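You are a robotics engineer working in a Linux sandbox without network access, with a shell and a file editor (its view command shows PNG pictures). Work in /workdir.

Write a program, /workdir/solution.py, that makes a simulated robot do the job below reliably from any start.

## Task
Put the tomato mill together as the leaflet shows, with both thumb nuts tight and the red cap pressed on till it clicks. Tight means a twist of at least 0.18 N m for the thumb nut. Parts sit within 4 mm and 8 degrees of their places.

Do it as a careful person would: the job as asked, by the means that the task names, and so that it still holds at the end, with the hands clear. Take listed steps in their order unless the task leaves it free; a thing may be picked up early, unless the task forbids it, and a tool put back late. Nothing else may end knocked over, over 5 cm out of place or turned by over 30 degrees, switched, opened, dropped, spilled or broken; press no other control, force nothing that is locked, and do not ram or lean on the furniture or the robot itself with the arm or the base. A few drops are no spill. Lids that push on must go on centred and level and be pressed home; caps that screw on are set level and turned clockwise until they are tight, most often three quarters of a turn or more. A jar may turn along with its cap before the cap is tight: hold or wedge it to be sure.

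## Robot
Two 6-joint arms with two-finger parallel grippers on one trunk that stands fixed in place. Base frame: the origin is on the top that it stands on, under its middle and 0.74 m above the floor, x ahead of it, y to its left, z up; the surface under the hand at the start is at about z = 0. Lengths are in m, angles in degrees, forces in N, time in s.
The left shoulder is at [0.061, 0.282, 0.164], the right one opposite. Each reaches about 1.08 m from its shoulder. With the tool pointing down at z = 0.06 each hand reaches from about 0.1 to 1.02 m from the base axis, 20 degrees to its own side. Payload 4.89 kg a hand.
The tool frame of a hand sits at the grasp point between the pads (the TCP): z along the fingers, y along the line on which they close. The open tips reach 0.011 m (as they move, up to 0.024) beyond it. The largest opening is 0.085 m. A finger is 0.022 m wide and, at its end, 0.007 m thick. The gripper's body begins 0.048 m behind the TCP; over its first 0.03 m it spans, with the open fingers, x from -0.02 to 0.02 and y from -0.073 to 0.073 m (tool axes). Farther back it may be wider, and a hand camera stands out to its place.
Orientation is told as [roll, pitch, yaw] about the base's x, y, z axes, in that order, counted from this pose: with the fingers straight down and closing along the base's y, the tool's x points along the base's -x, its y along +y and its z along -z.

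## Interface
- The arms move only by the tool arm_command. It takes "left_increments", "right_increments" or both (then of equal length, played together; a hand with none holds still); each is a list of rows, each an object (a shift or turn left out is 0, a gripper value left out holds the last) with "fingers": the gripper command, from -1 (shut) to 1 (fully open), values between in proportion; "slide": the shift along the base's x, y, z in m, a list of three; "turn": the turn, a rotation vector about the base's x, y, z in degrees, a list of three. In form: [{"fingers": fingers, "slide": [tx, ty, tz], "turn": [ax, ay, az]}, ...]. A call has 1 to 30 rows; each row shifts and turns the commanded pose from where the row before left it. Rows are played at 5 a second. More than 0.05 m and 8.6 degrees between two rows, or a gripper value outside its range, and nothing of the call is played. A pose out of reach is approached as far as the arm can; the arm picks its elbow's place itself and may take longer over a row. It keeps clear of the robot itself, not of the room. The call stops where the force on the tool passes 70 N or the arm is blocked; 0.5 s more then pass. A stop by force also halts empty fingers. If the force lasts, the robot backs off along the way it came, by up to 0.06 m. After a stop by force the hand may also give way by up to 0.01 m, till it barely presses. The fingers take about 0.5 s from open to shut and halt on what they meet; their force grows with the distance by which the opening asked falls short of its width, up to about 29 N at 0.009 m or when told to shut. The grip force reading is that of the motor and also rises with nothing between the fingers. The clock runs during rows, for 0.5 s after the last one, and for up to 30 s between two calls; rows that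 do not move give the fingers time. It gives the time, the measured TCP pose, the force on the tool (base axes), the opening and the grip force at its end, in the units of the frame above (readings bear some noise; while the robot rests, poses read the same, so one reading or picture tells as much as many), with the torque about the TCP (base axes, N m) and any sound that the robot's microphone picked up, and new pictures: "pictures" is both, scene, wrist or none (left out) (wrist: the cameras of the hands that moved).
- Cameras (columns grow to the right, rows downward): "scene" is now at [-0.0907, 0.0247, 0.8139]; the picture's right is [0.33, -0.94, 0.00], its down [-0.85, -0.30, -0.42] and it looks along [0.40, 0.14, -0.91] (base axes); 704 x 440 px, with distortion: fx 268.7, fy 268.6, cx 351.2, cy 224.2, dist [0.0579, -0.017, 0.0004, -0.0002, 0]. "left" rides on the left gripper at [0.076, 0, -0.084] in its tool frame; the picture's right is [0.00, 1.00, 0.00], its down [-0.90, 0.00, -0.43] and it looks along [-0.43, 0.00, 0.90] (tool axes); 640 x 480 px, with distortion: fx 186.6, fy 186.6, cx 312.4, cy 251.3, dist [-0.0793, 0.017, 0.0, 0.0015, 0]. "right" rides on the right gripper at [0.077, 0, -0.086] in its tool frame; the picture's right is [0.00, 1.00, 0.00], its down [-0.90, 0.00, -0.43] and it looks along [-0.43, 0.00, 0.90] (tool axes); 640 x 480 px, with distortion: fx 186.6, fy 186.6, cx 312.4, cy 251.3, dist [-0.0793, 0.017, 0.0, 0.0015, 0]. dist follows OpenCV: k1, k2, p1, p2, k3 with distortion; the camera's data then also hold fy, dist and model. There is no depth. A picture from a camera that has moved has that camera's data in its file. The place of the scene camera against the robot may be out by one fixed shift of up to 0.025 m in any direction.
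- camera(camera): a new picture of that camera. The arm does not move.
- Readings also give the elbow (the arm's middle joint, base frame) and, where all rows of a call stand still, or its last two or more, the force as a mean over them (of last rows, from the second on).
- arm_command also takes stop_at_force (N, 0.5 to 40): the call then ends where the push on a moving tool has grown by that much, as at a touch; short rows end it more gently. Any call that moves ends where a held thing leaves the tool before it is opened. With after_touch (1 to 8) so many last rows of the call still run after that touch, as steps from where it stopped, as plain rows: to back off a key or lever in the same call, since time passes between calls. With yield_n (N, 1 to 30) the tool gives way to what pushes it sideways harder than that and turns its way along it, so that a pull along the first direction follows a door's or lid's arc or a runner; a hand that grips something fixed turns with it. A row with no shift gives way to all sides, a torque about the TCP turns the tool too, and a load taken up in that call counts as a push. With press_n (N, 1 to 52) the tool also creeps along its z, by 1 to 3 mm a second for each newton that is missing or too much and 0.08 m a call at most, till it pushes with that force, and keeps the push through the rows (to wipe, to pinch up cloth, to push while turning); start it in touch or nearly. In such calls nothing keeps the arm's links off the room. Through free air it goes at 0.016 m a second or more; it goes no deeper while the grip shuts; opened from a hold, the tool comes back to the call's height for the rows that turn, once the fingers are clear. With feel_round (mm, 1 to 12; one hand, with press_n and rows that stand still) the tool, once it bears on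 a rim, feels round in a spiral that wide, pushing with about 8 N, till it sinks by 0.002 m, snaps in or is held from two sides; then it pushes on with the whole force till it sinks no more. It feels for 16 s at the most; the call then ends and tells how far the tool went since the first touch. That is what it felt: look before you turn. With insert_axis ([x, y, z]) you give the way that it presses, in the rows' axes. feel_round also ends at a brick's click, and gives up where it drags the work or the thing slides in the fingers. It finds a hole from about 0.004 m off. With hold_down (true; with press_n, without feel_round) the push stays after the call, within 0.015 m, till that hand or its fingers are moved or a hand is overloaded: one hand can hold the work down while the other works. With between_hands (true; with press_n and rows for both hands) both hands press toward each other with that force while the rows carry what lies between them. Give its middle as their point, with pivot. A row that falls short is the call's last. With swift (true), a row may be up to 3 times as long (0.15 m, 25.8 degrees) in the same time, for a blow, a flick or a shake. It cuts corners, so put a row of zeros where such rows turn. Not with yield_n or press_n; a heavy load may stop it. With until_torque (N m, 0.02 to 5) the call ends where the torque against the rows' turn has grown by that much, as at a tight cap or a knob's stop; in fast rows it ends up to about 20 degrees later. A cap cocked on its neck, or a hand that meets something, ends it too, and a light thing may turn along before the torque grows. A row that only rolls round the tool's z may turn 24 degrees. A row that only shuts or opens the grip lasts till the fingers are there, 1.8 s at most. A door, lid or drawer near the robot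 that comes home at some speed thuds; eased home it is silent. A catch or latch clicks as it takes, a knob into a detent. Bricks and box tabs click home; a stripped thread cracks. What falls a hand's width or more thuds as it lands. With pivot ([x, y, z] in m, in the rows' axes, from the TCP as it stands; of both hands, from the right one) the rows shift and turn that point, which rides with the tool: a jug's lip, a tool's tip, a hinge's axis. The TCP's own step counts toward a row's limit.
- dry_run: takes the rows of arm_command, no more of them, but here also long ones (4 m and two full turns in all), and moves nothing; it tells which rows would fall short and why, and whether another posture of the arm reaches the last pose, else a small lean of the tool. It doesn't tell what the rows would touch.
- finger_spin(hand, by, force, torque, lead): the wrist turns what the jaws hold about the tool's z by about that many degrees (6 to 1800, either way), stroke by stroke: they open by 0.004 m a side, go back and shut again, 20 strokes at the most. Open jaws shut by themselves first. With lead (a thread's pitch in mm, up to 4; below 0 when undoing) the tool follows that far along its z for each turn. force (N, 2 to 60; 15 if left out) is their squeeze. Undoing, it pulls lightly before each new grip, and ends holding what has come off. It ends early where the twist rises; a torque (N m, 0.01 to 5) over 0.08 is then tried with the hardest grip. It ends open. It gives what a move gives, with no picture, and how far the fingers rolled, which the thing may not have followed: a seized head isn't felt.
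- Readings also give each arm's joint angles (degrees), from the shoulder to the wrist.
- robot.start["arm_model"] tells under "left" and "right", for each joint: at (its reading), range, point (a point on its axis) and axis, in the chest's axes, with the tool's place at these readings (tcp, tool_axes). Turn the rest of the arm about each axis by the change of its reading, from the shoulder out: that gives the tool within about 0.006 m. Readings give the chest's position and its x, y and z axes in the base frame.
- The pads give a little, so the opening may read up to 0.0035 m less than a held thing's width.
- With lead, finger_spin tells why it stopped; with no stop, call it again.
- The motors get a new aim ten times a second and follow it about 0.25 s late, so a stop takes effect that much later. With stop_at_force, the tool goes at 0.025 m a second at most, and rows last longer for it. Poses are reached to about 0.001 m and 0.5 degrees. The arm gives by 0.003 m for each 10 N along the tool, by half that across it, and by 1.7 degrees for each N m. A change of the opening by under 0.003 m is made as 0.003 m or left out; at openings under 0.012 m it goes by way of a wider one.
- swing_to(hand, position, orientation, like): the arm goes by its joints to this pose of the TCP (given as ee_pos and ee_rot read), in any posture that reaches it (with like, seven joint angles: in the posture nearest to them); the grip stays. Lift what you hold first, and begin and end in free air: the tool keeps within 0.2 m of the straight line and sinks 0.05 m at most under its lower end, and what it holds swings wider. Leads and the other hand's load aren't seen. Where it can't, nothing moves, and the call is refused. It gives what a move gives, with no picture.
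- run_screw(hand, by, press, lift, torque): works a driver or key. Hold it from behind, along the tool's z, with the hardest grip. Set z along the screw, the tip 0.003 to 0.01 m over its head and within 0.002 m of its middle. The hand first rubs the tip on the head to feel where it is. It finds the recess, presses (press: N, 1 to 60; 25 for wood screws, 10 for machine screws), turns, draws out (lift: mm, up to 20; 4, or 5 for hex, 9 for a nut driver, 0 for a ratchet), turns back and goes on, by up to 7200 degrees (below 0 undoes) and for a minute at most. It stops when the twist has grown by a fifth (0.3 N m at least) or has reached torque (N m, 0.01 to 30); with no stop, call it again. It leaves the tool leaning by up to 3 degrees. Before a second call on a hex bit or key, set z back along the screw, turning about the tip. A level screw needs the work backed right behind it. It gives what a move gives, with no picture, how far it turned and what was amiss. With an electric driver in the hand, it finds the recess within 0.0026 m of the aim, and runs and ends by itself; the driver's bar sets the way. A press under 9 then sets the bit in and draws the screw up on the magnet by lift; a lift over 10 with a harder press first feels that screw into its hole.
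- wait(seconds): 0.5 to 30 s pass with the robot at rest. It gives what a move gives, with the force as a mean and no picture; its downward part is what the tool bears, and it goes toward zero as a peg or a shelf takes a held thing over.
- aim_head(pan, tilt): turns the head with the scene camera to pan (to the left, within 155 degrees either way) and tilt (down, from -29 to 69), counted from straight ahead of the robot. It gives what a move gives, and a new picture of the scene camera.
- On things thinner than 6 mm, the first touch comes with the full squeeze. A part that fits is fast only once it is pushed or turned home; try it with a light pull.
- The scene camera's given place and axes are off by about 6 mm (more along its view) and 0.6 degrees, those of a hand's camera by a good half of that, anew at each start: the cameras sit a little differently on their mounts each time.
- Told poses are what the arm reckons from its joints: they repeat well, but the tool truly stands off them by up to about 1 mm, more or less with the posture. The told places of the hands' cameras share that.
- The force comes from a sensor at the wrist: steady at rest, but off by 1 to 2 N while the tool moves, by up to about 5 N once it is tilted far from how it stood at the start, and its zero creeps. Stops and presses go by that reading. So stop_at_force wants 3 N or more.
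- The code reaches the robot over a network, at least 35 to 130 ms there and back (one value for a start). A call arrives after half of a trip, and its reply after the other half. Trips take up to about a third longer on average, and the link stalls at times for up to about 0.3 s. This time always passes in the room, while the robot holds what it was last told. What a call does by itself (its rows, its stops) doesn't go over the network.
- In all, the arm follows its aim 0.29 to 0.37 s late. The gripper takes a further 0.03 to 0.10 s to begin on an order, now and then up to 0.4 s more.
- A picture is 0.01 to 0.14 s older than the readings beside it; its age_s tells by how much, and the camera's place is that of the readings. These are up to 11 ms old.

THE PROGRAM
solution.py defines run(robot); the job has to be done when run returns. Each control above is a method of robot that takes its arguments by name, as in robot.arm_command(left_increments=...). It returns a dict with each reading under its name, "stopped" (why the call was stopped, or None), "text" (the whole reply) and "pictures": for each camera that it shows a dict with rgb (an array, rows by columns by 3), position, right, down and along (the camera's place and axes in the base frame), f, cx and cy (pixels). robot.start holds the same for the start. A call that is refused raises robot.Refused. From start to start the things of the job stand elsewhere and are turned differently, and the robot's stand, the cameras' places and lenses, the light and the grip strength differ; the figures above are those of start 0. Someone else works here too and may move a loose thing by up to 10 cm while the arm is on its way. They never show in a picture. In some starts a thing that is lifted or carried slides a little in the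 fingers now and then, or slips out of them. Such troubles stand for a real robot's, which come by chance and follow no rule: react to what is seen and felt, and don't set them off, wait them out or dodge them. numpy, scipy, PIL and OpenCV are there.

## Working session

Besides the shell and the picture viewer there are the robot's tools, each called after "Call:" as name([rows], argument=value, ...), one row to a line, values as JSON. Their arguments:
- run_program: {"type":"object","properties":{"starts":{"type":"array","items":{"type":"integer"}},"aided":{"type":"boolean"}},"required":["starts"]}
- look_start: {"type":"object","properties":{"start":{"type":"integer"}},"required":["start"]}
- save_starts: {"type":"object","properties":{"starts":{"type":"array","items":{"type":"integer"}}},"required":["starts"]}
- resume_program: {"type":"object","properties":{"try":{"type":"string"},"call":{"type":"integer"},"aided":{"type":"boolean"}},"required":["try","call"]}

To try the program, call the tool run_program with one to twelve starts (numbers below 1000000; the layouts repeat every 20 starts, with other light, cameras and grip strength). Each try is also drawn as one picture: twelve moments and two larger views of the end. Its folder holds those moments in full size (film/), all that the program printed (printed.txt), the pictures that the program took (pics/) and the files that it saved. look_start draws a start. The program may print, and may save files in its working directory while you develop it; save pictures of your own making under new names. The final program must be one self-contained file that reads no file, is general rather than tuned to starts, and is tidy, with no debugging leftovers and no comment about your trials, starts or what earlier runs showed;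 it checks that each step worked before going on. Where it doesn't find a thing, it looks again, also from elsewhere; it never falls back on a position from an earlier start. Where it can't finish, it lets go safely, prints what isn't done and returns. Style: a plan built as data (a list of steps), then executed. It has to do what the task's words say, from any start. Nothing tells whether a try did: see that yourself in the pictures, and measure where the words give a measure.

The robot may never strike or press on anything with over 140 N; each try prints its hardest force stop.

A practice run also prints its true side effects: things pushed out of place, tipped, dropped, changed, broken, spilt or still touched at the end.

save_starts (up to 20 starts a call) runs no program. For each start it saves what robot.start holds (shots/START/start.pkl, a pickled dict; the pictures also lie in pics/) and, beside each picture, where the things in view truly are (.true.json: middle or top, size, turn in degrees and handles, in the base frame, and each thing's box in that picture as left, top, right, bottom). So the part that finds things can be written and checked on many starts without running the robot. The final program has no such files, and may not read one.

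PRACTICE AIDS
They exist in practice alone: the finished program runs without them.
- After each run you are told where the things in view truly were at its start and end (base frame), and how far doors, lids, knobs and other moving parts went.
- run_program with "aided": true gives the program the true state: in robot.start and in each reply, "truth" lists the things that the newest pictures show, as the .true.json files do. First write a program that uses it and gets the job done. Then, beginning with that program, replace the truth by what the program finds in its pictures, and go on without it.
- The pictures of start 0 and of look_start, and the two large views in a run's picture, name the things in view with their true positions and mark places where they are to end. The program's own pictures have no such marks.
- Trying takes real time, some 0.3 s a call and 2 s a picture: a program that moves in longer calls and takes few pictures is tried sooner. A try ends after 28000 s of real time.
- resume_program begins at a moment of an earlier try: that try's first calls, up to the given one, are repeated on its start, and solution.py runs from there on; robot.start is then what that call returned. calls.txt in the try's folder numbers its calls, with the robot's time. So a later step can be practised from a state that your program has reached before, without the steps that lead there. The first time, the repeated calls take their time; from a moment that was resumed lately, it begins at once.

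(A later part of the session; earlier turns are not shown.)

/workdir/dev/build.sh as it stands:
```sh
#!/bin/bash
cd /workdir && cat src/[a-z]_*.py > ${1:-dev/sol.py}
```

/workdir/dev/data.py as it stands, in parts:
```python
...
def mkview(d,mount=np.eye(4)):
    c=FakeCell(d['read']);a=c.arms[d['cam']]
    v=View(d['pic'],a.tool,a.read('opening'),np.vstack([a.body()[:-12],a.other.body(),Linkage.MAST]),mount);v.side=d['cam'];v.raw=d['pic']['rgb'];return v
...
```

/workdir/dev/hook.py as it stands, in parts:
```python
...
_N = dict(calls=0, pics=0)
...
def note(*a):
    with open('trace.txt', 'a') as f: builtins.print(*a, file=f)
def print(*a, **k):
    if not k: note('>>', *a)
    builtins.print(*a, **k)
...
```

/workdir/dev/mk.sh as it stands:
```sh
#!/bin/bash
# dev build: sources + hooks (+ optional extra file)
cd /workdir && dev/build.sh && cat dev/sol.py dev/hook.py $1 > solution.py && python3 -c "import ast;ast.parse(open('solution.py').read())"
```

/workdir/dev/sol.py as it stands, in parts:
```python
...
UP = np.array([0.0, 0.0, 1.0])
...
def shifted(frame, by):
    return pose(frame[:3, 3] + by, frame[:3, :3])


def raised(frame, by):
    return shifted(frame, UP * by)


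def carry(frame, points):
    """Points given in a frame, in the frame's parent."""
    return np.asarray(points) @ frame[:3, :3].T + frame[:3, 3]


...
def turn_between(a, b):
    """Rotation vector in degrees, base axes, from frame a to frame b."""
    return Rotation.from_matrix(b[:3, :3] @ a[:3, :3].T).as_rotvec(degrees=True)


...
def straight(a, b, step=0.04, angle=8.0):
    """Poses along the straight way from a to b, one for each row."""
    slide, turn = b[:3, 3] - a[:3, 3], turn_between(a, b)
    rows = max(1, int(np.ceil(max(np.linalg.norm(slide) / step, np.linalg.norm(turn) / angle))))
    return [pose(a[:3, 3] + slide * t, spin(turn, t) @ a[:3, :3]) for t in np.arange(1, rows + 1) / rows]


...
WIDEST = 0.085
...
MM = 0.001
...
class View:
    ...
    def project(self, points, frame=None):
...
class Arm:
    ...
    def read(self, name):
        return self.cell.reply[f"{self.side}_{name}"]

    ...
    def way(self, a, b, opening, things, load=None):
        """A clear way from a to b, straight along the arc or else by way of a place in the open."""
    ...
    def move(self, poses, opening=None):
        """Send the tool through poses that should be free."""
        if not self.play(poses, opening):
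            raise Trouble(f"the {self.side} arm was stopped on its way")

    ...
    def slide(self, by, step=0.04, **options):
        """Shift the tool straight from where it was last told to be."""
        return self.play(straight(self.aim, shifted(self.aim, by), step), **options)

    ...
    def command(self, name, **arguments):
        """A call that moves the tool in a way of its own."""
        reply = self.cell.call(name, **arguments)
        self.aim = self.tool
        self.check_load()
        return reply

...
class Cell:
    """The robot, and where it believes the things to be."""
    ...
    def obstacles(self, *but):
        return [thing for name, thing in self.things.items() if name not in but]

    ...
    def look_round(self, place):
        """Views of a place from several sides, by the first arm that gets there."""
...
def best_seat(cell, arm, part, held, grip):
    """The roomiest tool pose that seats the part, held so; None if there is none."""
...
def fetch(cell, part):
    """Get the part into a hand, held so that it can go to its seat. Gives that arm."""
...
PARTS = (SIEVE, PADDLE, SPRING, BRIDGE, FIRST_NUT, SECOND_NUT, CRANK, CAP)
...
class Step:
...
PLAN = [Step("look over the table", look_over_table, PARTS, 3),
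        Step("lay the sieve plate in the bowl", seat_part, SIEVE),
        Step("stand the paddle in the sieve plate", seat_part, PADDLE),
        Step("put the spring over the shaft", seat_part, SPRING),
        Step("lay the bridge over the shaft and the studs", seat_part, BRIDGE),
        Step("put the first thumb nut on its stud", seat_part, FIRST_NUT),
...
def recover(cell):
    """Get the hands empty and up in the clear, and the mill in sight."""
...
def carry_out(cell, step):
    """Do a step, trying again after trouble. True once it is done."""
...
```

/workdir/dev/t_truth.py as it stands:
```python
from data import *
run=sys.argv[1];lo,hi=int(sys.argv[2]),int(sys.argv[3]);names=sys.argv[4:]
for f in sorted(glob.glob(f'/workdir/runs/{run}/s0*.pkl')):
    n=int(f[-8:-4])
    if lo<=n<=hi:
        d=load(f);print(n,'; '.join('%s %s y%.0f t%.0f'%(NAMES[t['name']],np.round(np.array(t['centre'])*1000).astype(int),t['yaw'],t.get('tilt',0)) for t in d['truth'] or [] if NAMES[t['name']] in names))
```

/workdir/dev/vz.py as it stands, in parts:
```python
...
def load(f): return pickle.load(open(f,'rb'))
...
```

Call:
run_program(starts=[52,53], aided=true)

```text
start 52: the program ran to its end; ended at 1262 s after 391 calls; force stops 0; side effects: none; picture: runs/025_start52/film.png
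truly, at the start (base frame, m): sieve plate middle [0.101, 0.208, 0.01], turned -70.0 degrees; mill paddle middle [0.357, 0.372, 0.044], turned 91.0 degrees; coil spring middle [0.193, 0.087, 0.016], turned 75.0 degrees; mill bridge middle [0.391, -0.182, 0.016], turned 0.0 degrees; mill crank middle [0.229, -0.281, 0.023], turned -48.0 degrees; thumb nut middle [0.483, -0.245, 0.008], turned -107.0 degrees; thumb nut middle [0.555, -0.033, 0.008], turned 49.0 degrees; crank cap middle [0.489, 0.104, 0.009], turned 72.0 degrees; paddle holder middle [0.435, 0.205, 0.014], turned -90.0 degrees; leaflet middle [0.698, -0.118, 0.133], turned -90.0 degrees; mill bowl middle [0.34, 0.0, 0.077], turned -90.0 degrees; bridge holder middle [0.391, -0.182, 0.006], turned -90.0 degrees
truly, at the end (base frame, m): sieve plate middle [0.34, 0.0, 0.08], turned -101.0 degrees; mill paddle middle [0.34, 0.0, 0.12], turned -94.0 degrees; coil spring middle [0.341, 0.0, 0.113], turned 91.0 degrees; mill bridge middle [0.339, 0.0, 0.134], turned 90.0 degrees; mill crank middle [0.249, -0.167, 0.013], turned -133.0 degrees; thumb nut middle [0.34, 0.102, 0.146], turned -88.0 degrees; thumb nut middle [0.339, -0.102, 0.146], turned 35.0 degrees; crank cap middle [0.489, 0.104, 0.009], turned 72.0 degrees; bridge holder middle [0.391, -0.182, 0.006], turned -90.0 degrees; mill bowl middle [0.34, 0.0, 0.077], turned -90.0 degrees
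Trouble in 'put the crank on the shaft': it slipped out of the fingers.
Trouble in 'put the crank on the shaft': the crank is not to be found.
Trouble in 'put the crank on the shaft': the crank is not where it was.
Trouble in 'put the crank on the shaft': the crank is not to be found.
Trouble in 'put the crank on the shaft': the crank is not to be found.
Trouble in 'put the crank on the shaft': the crank is not to be found.
Trouble in 'put the crank on the shaft': the crank is not to be found.
Trouble in 'put the crank on the shaft': the crank is not to be found.
Not done: put the crank on the shaft; put the cap on the shaft; press the cap till it clicks; look the mill over and stand clear.

start 53: the program ran to its end; ended at 835 s after 297 calls; force stops 0; side effects: none; picture: runs/025_start53/film.png
truly, at the start (base frame, m): sieve plate middle [0.135, 0.246, 0.01], turned -91.0 degrees; mill paddle middle [0.38, 0.235, 0.044], turned -52.0 degrees; coil spring middle [0.16, 0.105, 0.016], turned -15.0 degrees; mill bridge middle [0.291, -0.189, 0.016], turned -10.0 degrees; mill crank middle [0.48, -0.019, 0.023], turned -85.0 degrees; thumb nut middle [0.516, -0.183, 0.008], turned 165.0 degrees; thumb nut middle [0.165, -0.278, 0.008], turned 180.0 degrees; crank cap middle [0.469, 0.09, 0.009], turned -155.0 degrees; paddle holder middle [0.442, 0.222, 0.014], turned -96.0 degrees; mill bowl middle [0.34, 0.0, 0.077], turned -90.0 degrees; leaflet middle [0.707, 0.001, 0.133], turned -90.0 degrees; bridge holder middle [0.291, -0.189, 0.006], turned -100.0 degrees
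truly, at the end (base frame, m): sieve plate middle [0.34, 0.0, 0.08], turned -112.0 degrees; mill paddle middle [0.341, 0.001, 0.12], turned -90.0 degrees; coil spring middle [0.341, 0.001, 0.113], turned -35.0 degrees; mill bridge middle [0.34, 0.001, 0.134], turned 90.0 degrees; mill crank middle [0.341, -0.035, 0.164], turned -90.0 degrees; thumb nut middle [0.34, 0.102, 0.146], turned 157.0 degrees; thumb nut middle [0.34, -0.102, 0.146], turned -176.0 degrees; crank cap middle [0.341, 0.001, 0.164], turned -36.0 degrees
Trouble in 'put the first thumb nut on its stud': it slipped out of the fingers.
The tomato mill is put together.
```

```bash
cd /workdir; grep -v 'touch$' runs/025_start52/trace.txt | cut -c1-190 | sed -n '1,200p' | tail -95
```

```text
[34] survey cpu 21 bowl [340.  -0.   0.] m0.00; leaflet [ 607. -118.    0.] m0.85; bridge [ 391. -182.   12.] m0.77; bridge holder [ 391. -182.    0.] m0.00; paddle [366. 378.  -1.] m0.61; s
[34] grasp sieve right (0, 0, 12) turn 75 lean 0 cost 1.5
[43] recheck sieve [100.37 207.07   0.  ] yaw 0.00 tilt 0.0 m0.77
[48] picked sieve opening 21.8 t=130 held [ -0.26  -0.02 -28.9 ] yaw -74.80 tilt 0.1
[50] measure held [  0.6    0.02 -29.32] yaw -74.80 tilt 0.1 m0.69 | bowl [339.58  -0.5   -0.43] yaw -89.56 tilt 0.0 m0.80
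[53] measure held [ -0.42   0.25 -29.02] yaw -74.80 tilt 0.1 m0.75 | bowl [339.25  -0.58  -0.04] yaw -89.66 tilt 0.0 m0.84
[56] sink sieve short 0.1 off [0.64 0.9 ] F [0.0, 0.4, 0.8]
[56] let_down True off [0.64 0.9  0.12]
[60] on_seat sieve True views 1 [-1.42  1.41 70.  ] yaw -0.00 tilt 0.0 m0.82 bowl m0.89 t=150
[60] grasp paddle right (0, 0, 54) turn 345 lean 0 cost 0.1
[63] recheck paddle [365.48 378.23  -1.33] yaw 90.74 tilt 13.7 m0.66
[68] picked paddle opening 12.8 t=163 held [ -0.17  -0.06 -63.76] yaw 14.99 tilt 0.2
[70] measure held [  0.07   0.14 -64.53] yaw 14.98 tilt 0.2 m0.55 | bowl [339.81  -0.98  -0.14] yaw -89.68 tilt 0.0 m0.90
[73] measure held [  0.36   0.09 -65.96] yaw 15.35 tilt 0.8 m0.75 | bowl [339.88  -0.59   0.27] yaw -89.70 tilt 0.0 m0.90
[76] sink paddle short 2.2 off [0.32 0.08] F [-0.2, 0.4, 1.0]
[76] let_down True off [0.32 0.08 2.17]
[80] on_seat paddle True views 1 [ 0.45  0.22 74.5 ] yaw -3.65 tilt 0.2 m0.64 bowl m0.86 t=185
[80] grasp spring right (0, 0, 21) turn 30 lean 0 cost 0.2
[83] recheck spring [191.8   85.93   0.  ] yaw 0.00 tilt 0.0 m0.86
[88] picked spring opening 20.5 t=200 held [  0.07   0.   -35.7 ] yaw -30.00 tilt 0.1
[90] measure held [  0.41   0.03 -36.18] yaw -30.00 tilt 0.1 m0.75 | bowl [339.37  -0.52  -0.21] yaw -89.56 tilt 0.0 m0.88 | onto [ 0.57  0.38 74.21] yaw -3.50 tilt 0.2
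[93] measure held [  0.33   0.08 -36.5 ] yaw -30.00 tilt 0.1 m0.72 | bowl [339.28  -0.58  -0.27] yaw -89.56 tilt 0.0 m0.88 | onto [ 0.52  0.49 73.93] yaw -3.67 tilt 0.2
[97] sink spring short -0.9 off [0.33 0.14] F [-0.1, 0.4, 0.8]
[97] let_down True off [ 0.33  0.14 -0.93]
[101] on_seat spring True views 1 [-0.17  1.5  97.5 ] yaw -0.00 tilt 0.0 m0.70 bowl m0.88 t=223
[101] grasp bridge right (0, 0, 4) turn 0 lean 0 cost 2.7
[104] recheck bridge [ 390.   -181.94   12.14] yaw 0.67 tilt 0.0 m0.85
[108] picked bridge opening 25.9 t=234 held [ -0.38   0.   -20.46] yaw 0.17 tilt 0.2
[110] measure held [ -0.37   0.   -20.46] yaw 0.26 tilt 0.2 m0.61 | bowl [339.46  -0.46  -0.41] yaw -89.67 tilt 0.0 m0.80
[113] measure held [ -0.39  -0.05 -21.86] yaw 0.27 tilt 0.3 m0.71 | bowl [339.43  -0.58  -0.24] yaw -89.65 tilt 0.0 m0.84
[116] sink bridge short 1.6 off [0.12 0.31] F [0.0, 0.8, 1.2]
[116] let_down True off [0.12 0.31 1.58]
[120] on_seat bridge True views 1 [ -0.02   0.1  130.  ] yaw -0.35 tilt 0.2 m0.76 bowl m0.88 t=254
[120] grasp first nut right (0, 0, 10.5) turn 30 lean 0 cost 0.0
[123] recheck first nut [554.18 -33.97   0.  ] yaw 0.00 tilt 0.0 m0.64
[128] picked first nut opening 23.0 t=268 held [ -0.42   0.04 -28.6 ] yaw -30.00 tilt 0.4
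[130] measure held [  0.64  -0.3  -28.39] yaw -30.00 tilt 0.4 m0.58 | bowl [338.92  -0.42   0.15] yaw -89.83 tilt 0.0 m0.86
[133] measure held [  0.16  -0.72 -28.2 ] yaw -30.00 tilt 0.4 m0.48 | bowl [338.78  -0.79   0.41] yaw -89.68 tilt 0.0 m0.88
[135] sink first nut short -0.4 off [-0.02 -0.22] F [-0.1, 0.2, 0.5]
[135] let_down True off [-0.02 -0.22 -0.41]
[139] on_seat first nut True views 1 [102.27  -0.69 144.  ] yaw 0.00 tilt 0.0 m0.74 bowl m0.86 t=282
   [143 t=337] fingers rolled: 800.0 / strokes: 6
   [146 t=393] fingers rolled: 800.0 / strokes: 6
   [150 t=446] fingers rolled: 564.0 / strokes: 6 / stopped: the twist at the wrist rose to the torque asked for
   [154 t=462] fingers rolled: 17.0 / strokes: 2 / stopped: the twist at the wrist rose to the torque asked for
[157] on_seat first nut True views 1 [101.96  -0.2  138.  ] yaw 0.00 tilt 0.0 m0.80 bowl m0.88 t=465
[157] grasp second nut right (0, 0, 10.5) turn 0 lean 0 cost 0.0
[160] recheck second nut [ 482.64 -245.81    0.  ] yaw 0.00 tilt 0.0 m0.54
[164] picked second nut opening 23.7 t=477 held [  0.09   0.   -28.3 ] yaw -0.10 tilt 0.1
[166] measure held [ -0.63  -0.54 -27.99] yaw -0.10 tilt 0.1 m0.51 | bowl [339.82  -1.27  -0.67] yaw -90.03 tilt 0.0 m0.91
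[169] measure held [ -0.86  -0.29 -27.8 ] yaw -0.10 tilt 0.1 m0.40 | bowl [339.47  -0.96  -0.56] yaw -90.09 tilt 0.0 m0.91
[171] sink second nut short 1.3 off [-0.36 -0.39] F [-0.2, 0.4, 0.4]
[171] let_down True off [-0.36 -0.39  1.26]
[175] on_seat second nut True views 1 [-102.49   -0.33  144.  ] yaw -0.00 tilt 0.0 m0.55 bowl m0.92 t=492
   [180 t=547] fingers rolled: 800.0 / strokes: 6
   [182 t=602] fingers rolled: 800.0 / strokes: 6
   [185 t=655] fingers rolled: 563.0 / strokes: 6 / stopped: the twist at the wrist rose to the torque asked for
   [187 t=668] fingers rolled: 0.0 / strokes: 2 / stopped: the twist at the wrist rose to the torque asked for
[190] on_seat second nut True views 1 [-102.64    0.48  138.  ] yaw -0.00 tilt 0.0 m0.56 bowl m0.91 t=670
[190] grasp crank left (0, 0, 6) turn 0 lean 0 cost 1.6
[199] recheck crank [ 207.32 -255.6     0.  ] yaw -48.03 tilt 0.0 m0.67
[203] picked crank opening 24.0 t=711 held [ -0.39   0.   -25.7 ] yaw -0.23 tilt 0.2
   [204 t=714] heard: thud / stopped in row 8 (left hand): the held thing left the tool
>> Trouble in 'put the crank on the shaft': it slipped out of the fingers.
>> Trouble in 'put the crank on the shaft': the crank is not to be found.
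[234] grasp crank right (0, 0, 6) turn 180 lean 0 cost 0.3
>> Trouble in 'put the crank on the shaft': the crank is not where it was.
>> Trouble in 'put the crank on the shaft': the crank is not to be found.
>> Trouble in 'put the crank on the shaft': the crank is not to be found.
>> Trouble in 'put the crank on the shaft': the crank is not to be found.
>> Trouble in 'put the crank on the shaft': the crank is not to be found.
>> Trouble in 'put the crank on the shaft': the crank is not to be found.
>> Not done: put the crank on the shaft; put the cap on the shaft; press the cap till it clicks; look the mill over and stand clear.
```

```bash
cd /workdir; grep -v 'touch$' runs/025_start53/trace.txt | cut -c1-170 | grep -v 'measure\|recheck' 
```

```text
[34] survey cpu 19 bowl [340.  -0.   0.] m0.00; leaflet [615.   3.   0.] m0.89; bridge [ 291. -189.   12.] m0.77; bridge holder [ 291. -189.    0.] m0.00; paddle [380. 22
[34] grasp sieve right (0, 0, 12) turn 75 lean 0 cost 1.5
[48] picked sieve opening 21.3 t=126 held [ -0.5   -0.02 -28.6 ] yaw -75.20 tilt 0.1
[55] sink sieve short -0.0 off [0.19 0.38] F [0.0, -0.3, 0.6]
[55] let_down True off [ 0.19  0.38 -0.  ]
[59] on_seat sieve True views 1 [-1.27  1.29 70.  ] yaw -0.00 tilt 0.0 m0.76 bowl m0.87 t=143
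[59] grasp paddle right (0, 0, 54) turn 105 lean 0 cost 0.0
[67] picked paddle opening 12.7 t=156 held [  0.25   0.07 -64.98] yaw -104.97 tilt 0.1
[74] sink paddle short -0.6 off [0.33 0.18] F [-0.5, -0.2, 0.4]
[74] let_down True off [ 0.33  0.18 -0.57]
[78] on_seat paddle True views 1 [-0.07  0.21 74.5 ] yaw -0.67 tilt 0.4 m0.63 bowl m0.87 t=174
[78] grasp spring right (0, 0, 21) turn 75 lean 0 cost 0.1
[85] picked spring opening 21.3 t=185 held [ -0.39  -0.04 -34.7 ] yaw -75.00 tilt 0.1
[93] sink spring short -0.5 off [-0.2  -0.01] F [-0.7, 0.1, 1.1]
[93] let_down True off [-0.2  -0.01 -0.51]
[97] on_seat spring True views 1 [-0.81  1.58 97.5 ] yaw -0.00 tilt 0.0 m0.69 bowl m0.87 t=207
[97] grasp bridge right (0, 0, 4) turn 0 lean 0 cost 2.8
[105] picked bridge opening 26.0 t=220 held [  0.31   0.01 -20.92] yaw -0.27 tilt 0.1
[113] sink bridge short -0.1 off [0.58 0.62] F [-0.7, 0.5, 0.2]
[113] let_down True off [ 0.58  0.62 -0.08]
[117] on_seat bridge True views 1 [ -0.67   0.39 130.  ] yaw -0.10 tilt 0.1 m0.74 bowl m0.89 t=239
[117] grasp first nut left (0, 0, 10.5) turn 285 lean 0 cost 1.5
   [131 t=280] stopped in row 3 (left hand): the held thing left the tool
>> Trouble in 'put the first thumb nut on its stud': it slipped out of the fingers.
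[139] search first nut [ 162.94 -278.89    0.  ] yaw 0.00 tilt 0.0 m0.62
[139] grasp first nut left (0, 0, 10.5) turn 285 lean 0 cost 0.0
[147] picked first nut opening 23.2 t=308 held [  0.18   0.04 -28.7 ] yaw 75.20 tilt 0.2
   [155 t=319] 
[156] sink first nut short 9.6 off [-0.58 -0.04] F [-0.2, -0.5, -0.6]
   [160 t=325] 
[161] sink first nut short 8.7 off [-0.38 -0.94] F [-0.2, -0.1, -1.0]
   [165 t=331] 
[166] sink first nut short 9.7 off [ 0.32 -1.14] F [-0.7, -0.2, -0.5]
   [170 t=337] 
[171] sink first nut short 1.6 off [-0.48  0.26] F [-1.2, -0.2, 0.5]
[171] let_down True off [-0.48  0.26  1.57]
[175] on_seat first nut True views 1 [102.05  -1.1  144.  ] yaw 0.00 tilt 0.0 m0.62 bowl m0.91 t=342
   [181 t=398] fingers rolled: 800.0 / strokes: 6
   [184 t=453] fingers rolled: 800.0 / strokes: 6
   [187 t=503] fingers rolled: 529.0 / strokes: 6 / stopped: the twist at the wrist rose to the torque asked for
   [190 t=517] fingers rolled: 9.0 / strokes: 2 / stopped: the twist at the wrist rose to the torque asked for
[193] on_seat first nut True views 1 [102.5   -1.41 138.  ] yaw 0.00 tilt 0.0 m0.56 bowl m0.91 t=519
[193] grasp second nut left (0, 0, 10.5) turn 315 lean 0 cost 0.0
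[200] picked second nut opening 23.5 t=531 held [ -0.61   0.02 -27.9 ] yaw 45.10 tilt 0.1
   [209 t=542] 
[210] sink second nut short 4.9 off [-0.43  0.66] F [-0.2, -0.6, -0.9]
   [214 t=548] 
[215] sink second nut short 1.7 off [-0.43  0.76] F [-1.9, -0.6, -0.3]
[215] let_down True off [-0.43  0.76  1.66]
[219] on_seat second nut True views 1 [-101.78   -0.82  144.  ] yaw 0.00 tilt 0.0 m0.78 bowl m0.86 t=554
   [225 t=609] fingers rolled: 800.0 / strokes: 6
   [227 t=663] fingers rolled: 800.0 / strokes: 6
   [231 t=714] fingers rolled: 529.0 / strokes: 6 / stopped: the twist at the wrist rose to the torque asked for
   [233 t=727] fingers rolled: 9.0 / strokes: 2 / stopped: the twist at the wrist rose to the torque asked for
[236] on_seat second nut True views 1 [-102.03   -0.51  138.  ] yaw -0.00 tilt 0.0 m0.80 bowl m0.86 t=730
[236] grasp crank left (68, 0, 28) turn 285 lean 9 cost 2.4
[239] grasp crank left (0, 0, 6) turn 0 lean 0 cost 0.2
[246] picked crank opening 24.0 t=749 held [ -0.42   0.   -26.  ] yaw 0.11 tilt 0.1
[254] sink crank short 1.9 off [0.14 0.01] F [-0.4, 0.1, -1.3]
[254] let_down True off [0.14 0.01 1.89]
[258] on_seat crank True views 1 [ -0.53   0.33 143.2 ] yaw 1.34 tilt 4.0 m0.65 bowl m0.89 t=765
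[258] grasp cap left (0, 0, 8) turn 240 lean 0 cost 0.5
[266] picked cap opening 21.5 t=777 held [  0.33   0.01 -26.3 ] yaw 120.00 tilt 0.2
[273] sink cap short -0.3 off [-0.46 -0.19] F [0.0, -0.7, -0.6]
[273] let_down True off [-0.46 -0.19 -0.29]
[277] on_seat cap True views 1 [ -0.84   0.52 156.  ] yaw -0.00 tilt 0.0 m0.67 bowl m0.90 t=793
   [284 t=804] heard: snap
[288] on_seat cap True views 1 [ -0.52   0.16 156.  ] yaw 0.00 tilt 0.0 m0.64 bowl m0.91 t=808
[294] on_seat bridge True views 3 [ -0.51   0.44 130.  ] yaw -0.02 tilt 1.0 m0.71 bowl m0.88 t=820
[294] on_seat first nut True views 3 [102.03   0.68 138.  ] yaw 0.00 tilt 0.0 m0.42 bowl m0.88 t=820
[294] on_seat second nut True views 3 [-102.24    0.38  138.  ] yaw 0.00 tilt 0.0 m0.58 bowl m0.88 t=820
[294] on_seat crank True views 3 [ -0.29   0.88 143.2 ] yaw 0.20 tilt 2.6 m0.63 bowl m0.88 t=820
[294] on_seat cap True views 3 [ -0.47   0.43 156.  ] yaw 0.00 tilt 0.0 m0.65 bowl m0.88 t=820
>> The tomato mill is put together.
```

```bash
cd /workdir; for d in runs/025_start5* runs/023_start4[0-4]; do echo $d $(stat -c %y $d/st0000.pkl | cut -c12-19) $(stat -c %y $d/st0034.pkl | cut -c12-19) $(stat -c %y $d/st0100.pkl | cut -c12-19) $(stat -c %y $d/st0200.pkl 2>/dev/null| cut -c12-19) $(stat -c %y $(ls $d/st0*.pkl | tail -1) | cut -c12-19); done; sed -n '/^20[2-4] /p' runs/025_start52/log.txt | cut -c1-200; sed -n '/^13[01] /p' runs/025_start53/log.txt | cut -c1-200; grep -n 'left the tool' runs/023_start44/printed.txt; sed -n '/^10[2-6] /p' runs/023_start44/log.txt | cut -c1-200; cd dev; python3 t_truth.py 025_start52 195 215 crank; grep -h 'crank' ../runs/025_start52/pics/*.json 2>/dev/null | head -3; du -sh ../runs; df -h /workdir | tail -1
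```

```text
runs/025_start52 11:27:03 11:30:00 11:35:57 12:05:01 12:24:29
runs/025_start53 11:27:03 11:29:58 11:35:46 11:54:11 12:12:30
runs/023_start40 08:57:48 09:01:30 09:07:20 09:36:18 09:39:59
runs/023_start41 08:56:51 08:59:45 09:05:54 09:07:46
runs/023_start42 08:57:17 09:01:09 09:06:50 09:37:35 10:11:55
runs/023_start43 08:57:16 09:01:06 09:07:03 09:27:50 10:08:13
runs/023_start44 08:57:48 09:01:27 09:07:21 09:33:22 10:25:54
202 710.0 l 1 d [0. 0. 0.] [0. 0. 0.] at [ 207.8 -255.8   25.7] [0.0, 0.2, -47.8] F [1.4, -0.3, 0.3] M [0.01, 0.19, -0.01] op 24.0 {}
203 711.3 l 3 d [ 0.  0. 40.] [0. 0. 0.] at [ 207.7 -255.4   65.5] [0.0, 0.2, -47.8] F [1.6, -0.1, -0.3] M [0.01, 0.22, -0.01] op 24.0 {}
204 713.5 l 13 d [166.54 255.1  139.49] [ -0.27   0.25 -41.57] at [ 315.8 -128.3  210.2] [-0.1, 0.2, -69.4] F [1.1, -0.2, 0.9] M [0.04, 0.13, -0.01] op 0.0 {}
130 278.3 l 1 d [0. 0. 0.] [0. 0. 0.] at [ 163.3 -277.9   29. ] [0.2, 0.2, -74.9] F [0.0, -1.0, -0.1] M [0.11, -0.01, 0.0] op 23.5 {}
131 279.5 l 3 d [ 0.  0. 40.] [0. 0. 0.] at [ 163.3 -277.8   68.8] [0.2, 0.2, -74.9] F [0.0, -0.5, -0.9] M [0.03, 0.05, -0.01] op 0.0 {}
28:   [104 t=236] stopped in row 3 (left hand): the held thing left the tool
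102 233.6 l 1 d [ 0.  0. -2.] [0. 0. 0.] at [ 240.1 -175.7   32.6] [0.2, 0.1, 14.0] F [0.6, 0.0, 0.0] M [0.01, 0.12, 0.01] op 46.4 {}
103 234.7 l 1 d [0. 0. 0.] [0. 0. 0.] at [ 240.2 -175.7   32.6] [0.2, 0.1, 14.0] F [0.5, 0.2, 0.3] M [-0.02, 0.17, -0.01] op 26.0 {}
104 236.0 l 3 d [ 0.  0. 40.] [0. 0. 0.] at [ 239.9 -175.6   72.4] [0.2, 0.1, 14.0] F [0.6, 0.2, -0.4] M [-0.03, 0.08, 0.01] op 0.0 {}
105 237.2 l 1 d [0. 0. 0.] [0. 0. 0.] at [ 239.9 -175.6   72.2] [0.2, 0.1, 14.0] F [0.5, 0.0, -0.6] M [0.0, 0.08, 0.01] op 12.1 {}
106 239.5 l 8 d [  0.    0.  152.6] [0. 0. 0.] at [ 239.8 -175.2  225.2] [0.2, 0.1, 14.0] F [0.2, 0.5, -0.9] M [-0.08, 0.04, -0.01] op 12.1 {}
199 crank [ 229 -281   23] y-48 t0
208 crank [ 249 -167   13] y-133 t87
210 crank [ 249 -167   13] y-133 t87
212 crank [ 249 -167   13] y-133 t87
215 crank [ 249 -167   13] y-133 t87
1.8G	../runs
/dev/vda        252G  3.2G   78G   4% /
```

```bash
cd /workdir/dev; python3 - <<'E'
from data import *
d=load('/workdir/runs/025_start52/s0210.pkl')
for t in d['truth']:
    if 'crank' in t['name']: print(t)
ims=[]
for n in (208,210,212):
    d=load('/workdir/runs/025_start52/s%04d.pkl'%n);v=mkview(d,d['state']['arms'][d['cam']]['mount'])
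    u=v.project(np.array([.249,-.167,.013]));x,y=u.astype(int)
    im=cv2.copyMakeBorder(v.raw,100,100,100,100,0)[y+10:y+190,x+10:x+190][::-1,::-1]
    ims.append(cv2.resize(im,None,fx=2.4,fy=2.4,interpolation=cv2.INTER_CUBIC))
cv2.imwrite('/workdir/v/a.png',np.hstack(ims)[...,::-1])
E
```

```text
{'name': 'mill crank', 'centre': [0.249, -0.167, 0.013], 'size': [0.092, 0.025, 0.046], 'yaw': -133.0, 'tilt': 87, 'foot_top_z': [-0.002, 0.027]}
{'name': 'crank cap', 'centre': [0.489, 0.104, 0.009], 'size': [0.022, 0.022, 0.018], 'yaw': 72.0, 'tilt': 0, 'foot_top_z': [0.0, 0.018]}
```

View /workdir/v/a.png

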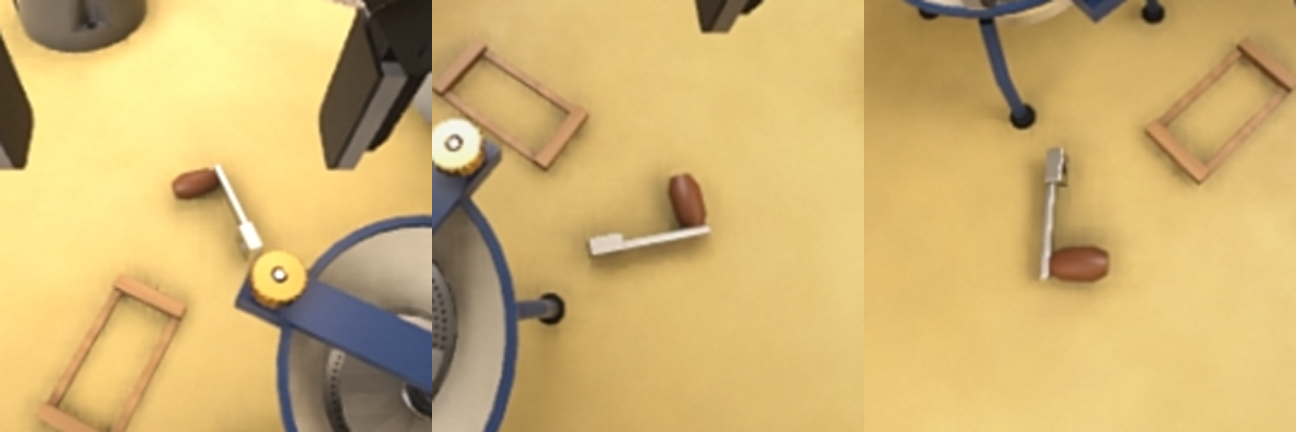

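```bash
cd /workdir; cat > dev/x_drop.py <<'E'

def drop(cell, part, rng):
    arm = fetch(cell, part)
    home = best_seat(cell, arm, part, arm.load.frame, arm.grasp.grip)
    clear = raised(home, (part.clear - part.seat[2]) * MM)
    goal = shifted(clear, clear[:3, 1] * 0.035)
    poses = arm.way(arm.aim, goal, arm.read("opening"), cell.obstacles(), arm.load) + [goal]
    poses = [p for a, b in zip([arm.aim] + poses, poses) for p in straight(a, b, 0.048, 8.4)]
    k = int(rng.integers(1, len(poses)))
    if k > 20:
        arm.move(poses[:k - 10]); poses = poses[k - 10:]; k = 10
    poses = poses[:k + 2]
    rows = [{"slide": (b[:3, 3] - a[:3, 3]).tolist(), "turn": turn_between(a, b).tolist()} for a, b in zip([arm.aim] + poses, poses)]
    rows[k]["fingers"] = 2 * (arm.grasp.grip.width * MM + 0.008) / WIDEST - 1
    load, arm.load = arm.load, None
    r = arm.command("arm_command", **{f"{arm.side}_increments": rows})
    place = carry(poses[k], load.middle)
    arm.slide(UP * max(0.25 - arm.aim[2, 3], 0.01))
    n0 = _N['calls']
    cell.look_round(place)
    word = {'nut': 'thumb nut', 'cap': 'crank cap', 'crank': 'mill crank', 'spring': 'coil spring', 'bridge': 'mill bridge', 'sieve': 'sieve plate', 'paddle': 'mill paddle'}[part.kind]
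    known = [t for n, t in cell.things.items() if t.kind == part.kind]
    ts = [t for t in cell.last.get('truth') or [] if t['name'] == word and all(np.linalg.norm(k.middle - t['centre']) > 0.015 for k in known)]
    t = min(ts, key=lambda t: np.linalg.norm(t['centre'] - place)) if ts else None
    n1 = _N['calls']
    if t and np.linalg.norm((t['centre'] - place)[:2]) > 0.08:
        cell.look_round(np.array(t['centre']))
    note('DROP', part.name, '|', n0, n1, _N['calls'], '|', np.round(place * 1000), r.get('heard'), '|', t)


def run(robot):
    cell = Cell(robot)
    rng = np.random.default_rng(int(robot.start['left_ee_pos'][0] * 1e4 + robot.start['right_ee_pos'][0] * 1e6))
    carry_out(cell, PLAN[0])
    keep = rng.integers(0, 5)
    for i, part in enumerate(PARTS):
        try:
            cell.failed_grasps = []
            if i < keep:
                carry_out(cell, Step(part.name, seat_part, part, 3))
            elif part.name in cell.things:
                drop(cell, part, rng)
        except Trouble as e:
            note('trouble', part.name, e)
            with suppress(Trouble):
                recover(cell)
E
dev/mk.sh dev/x_drop.py
```

```text
(no output)
```

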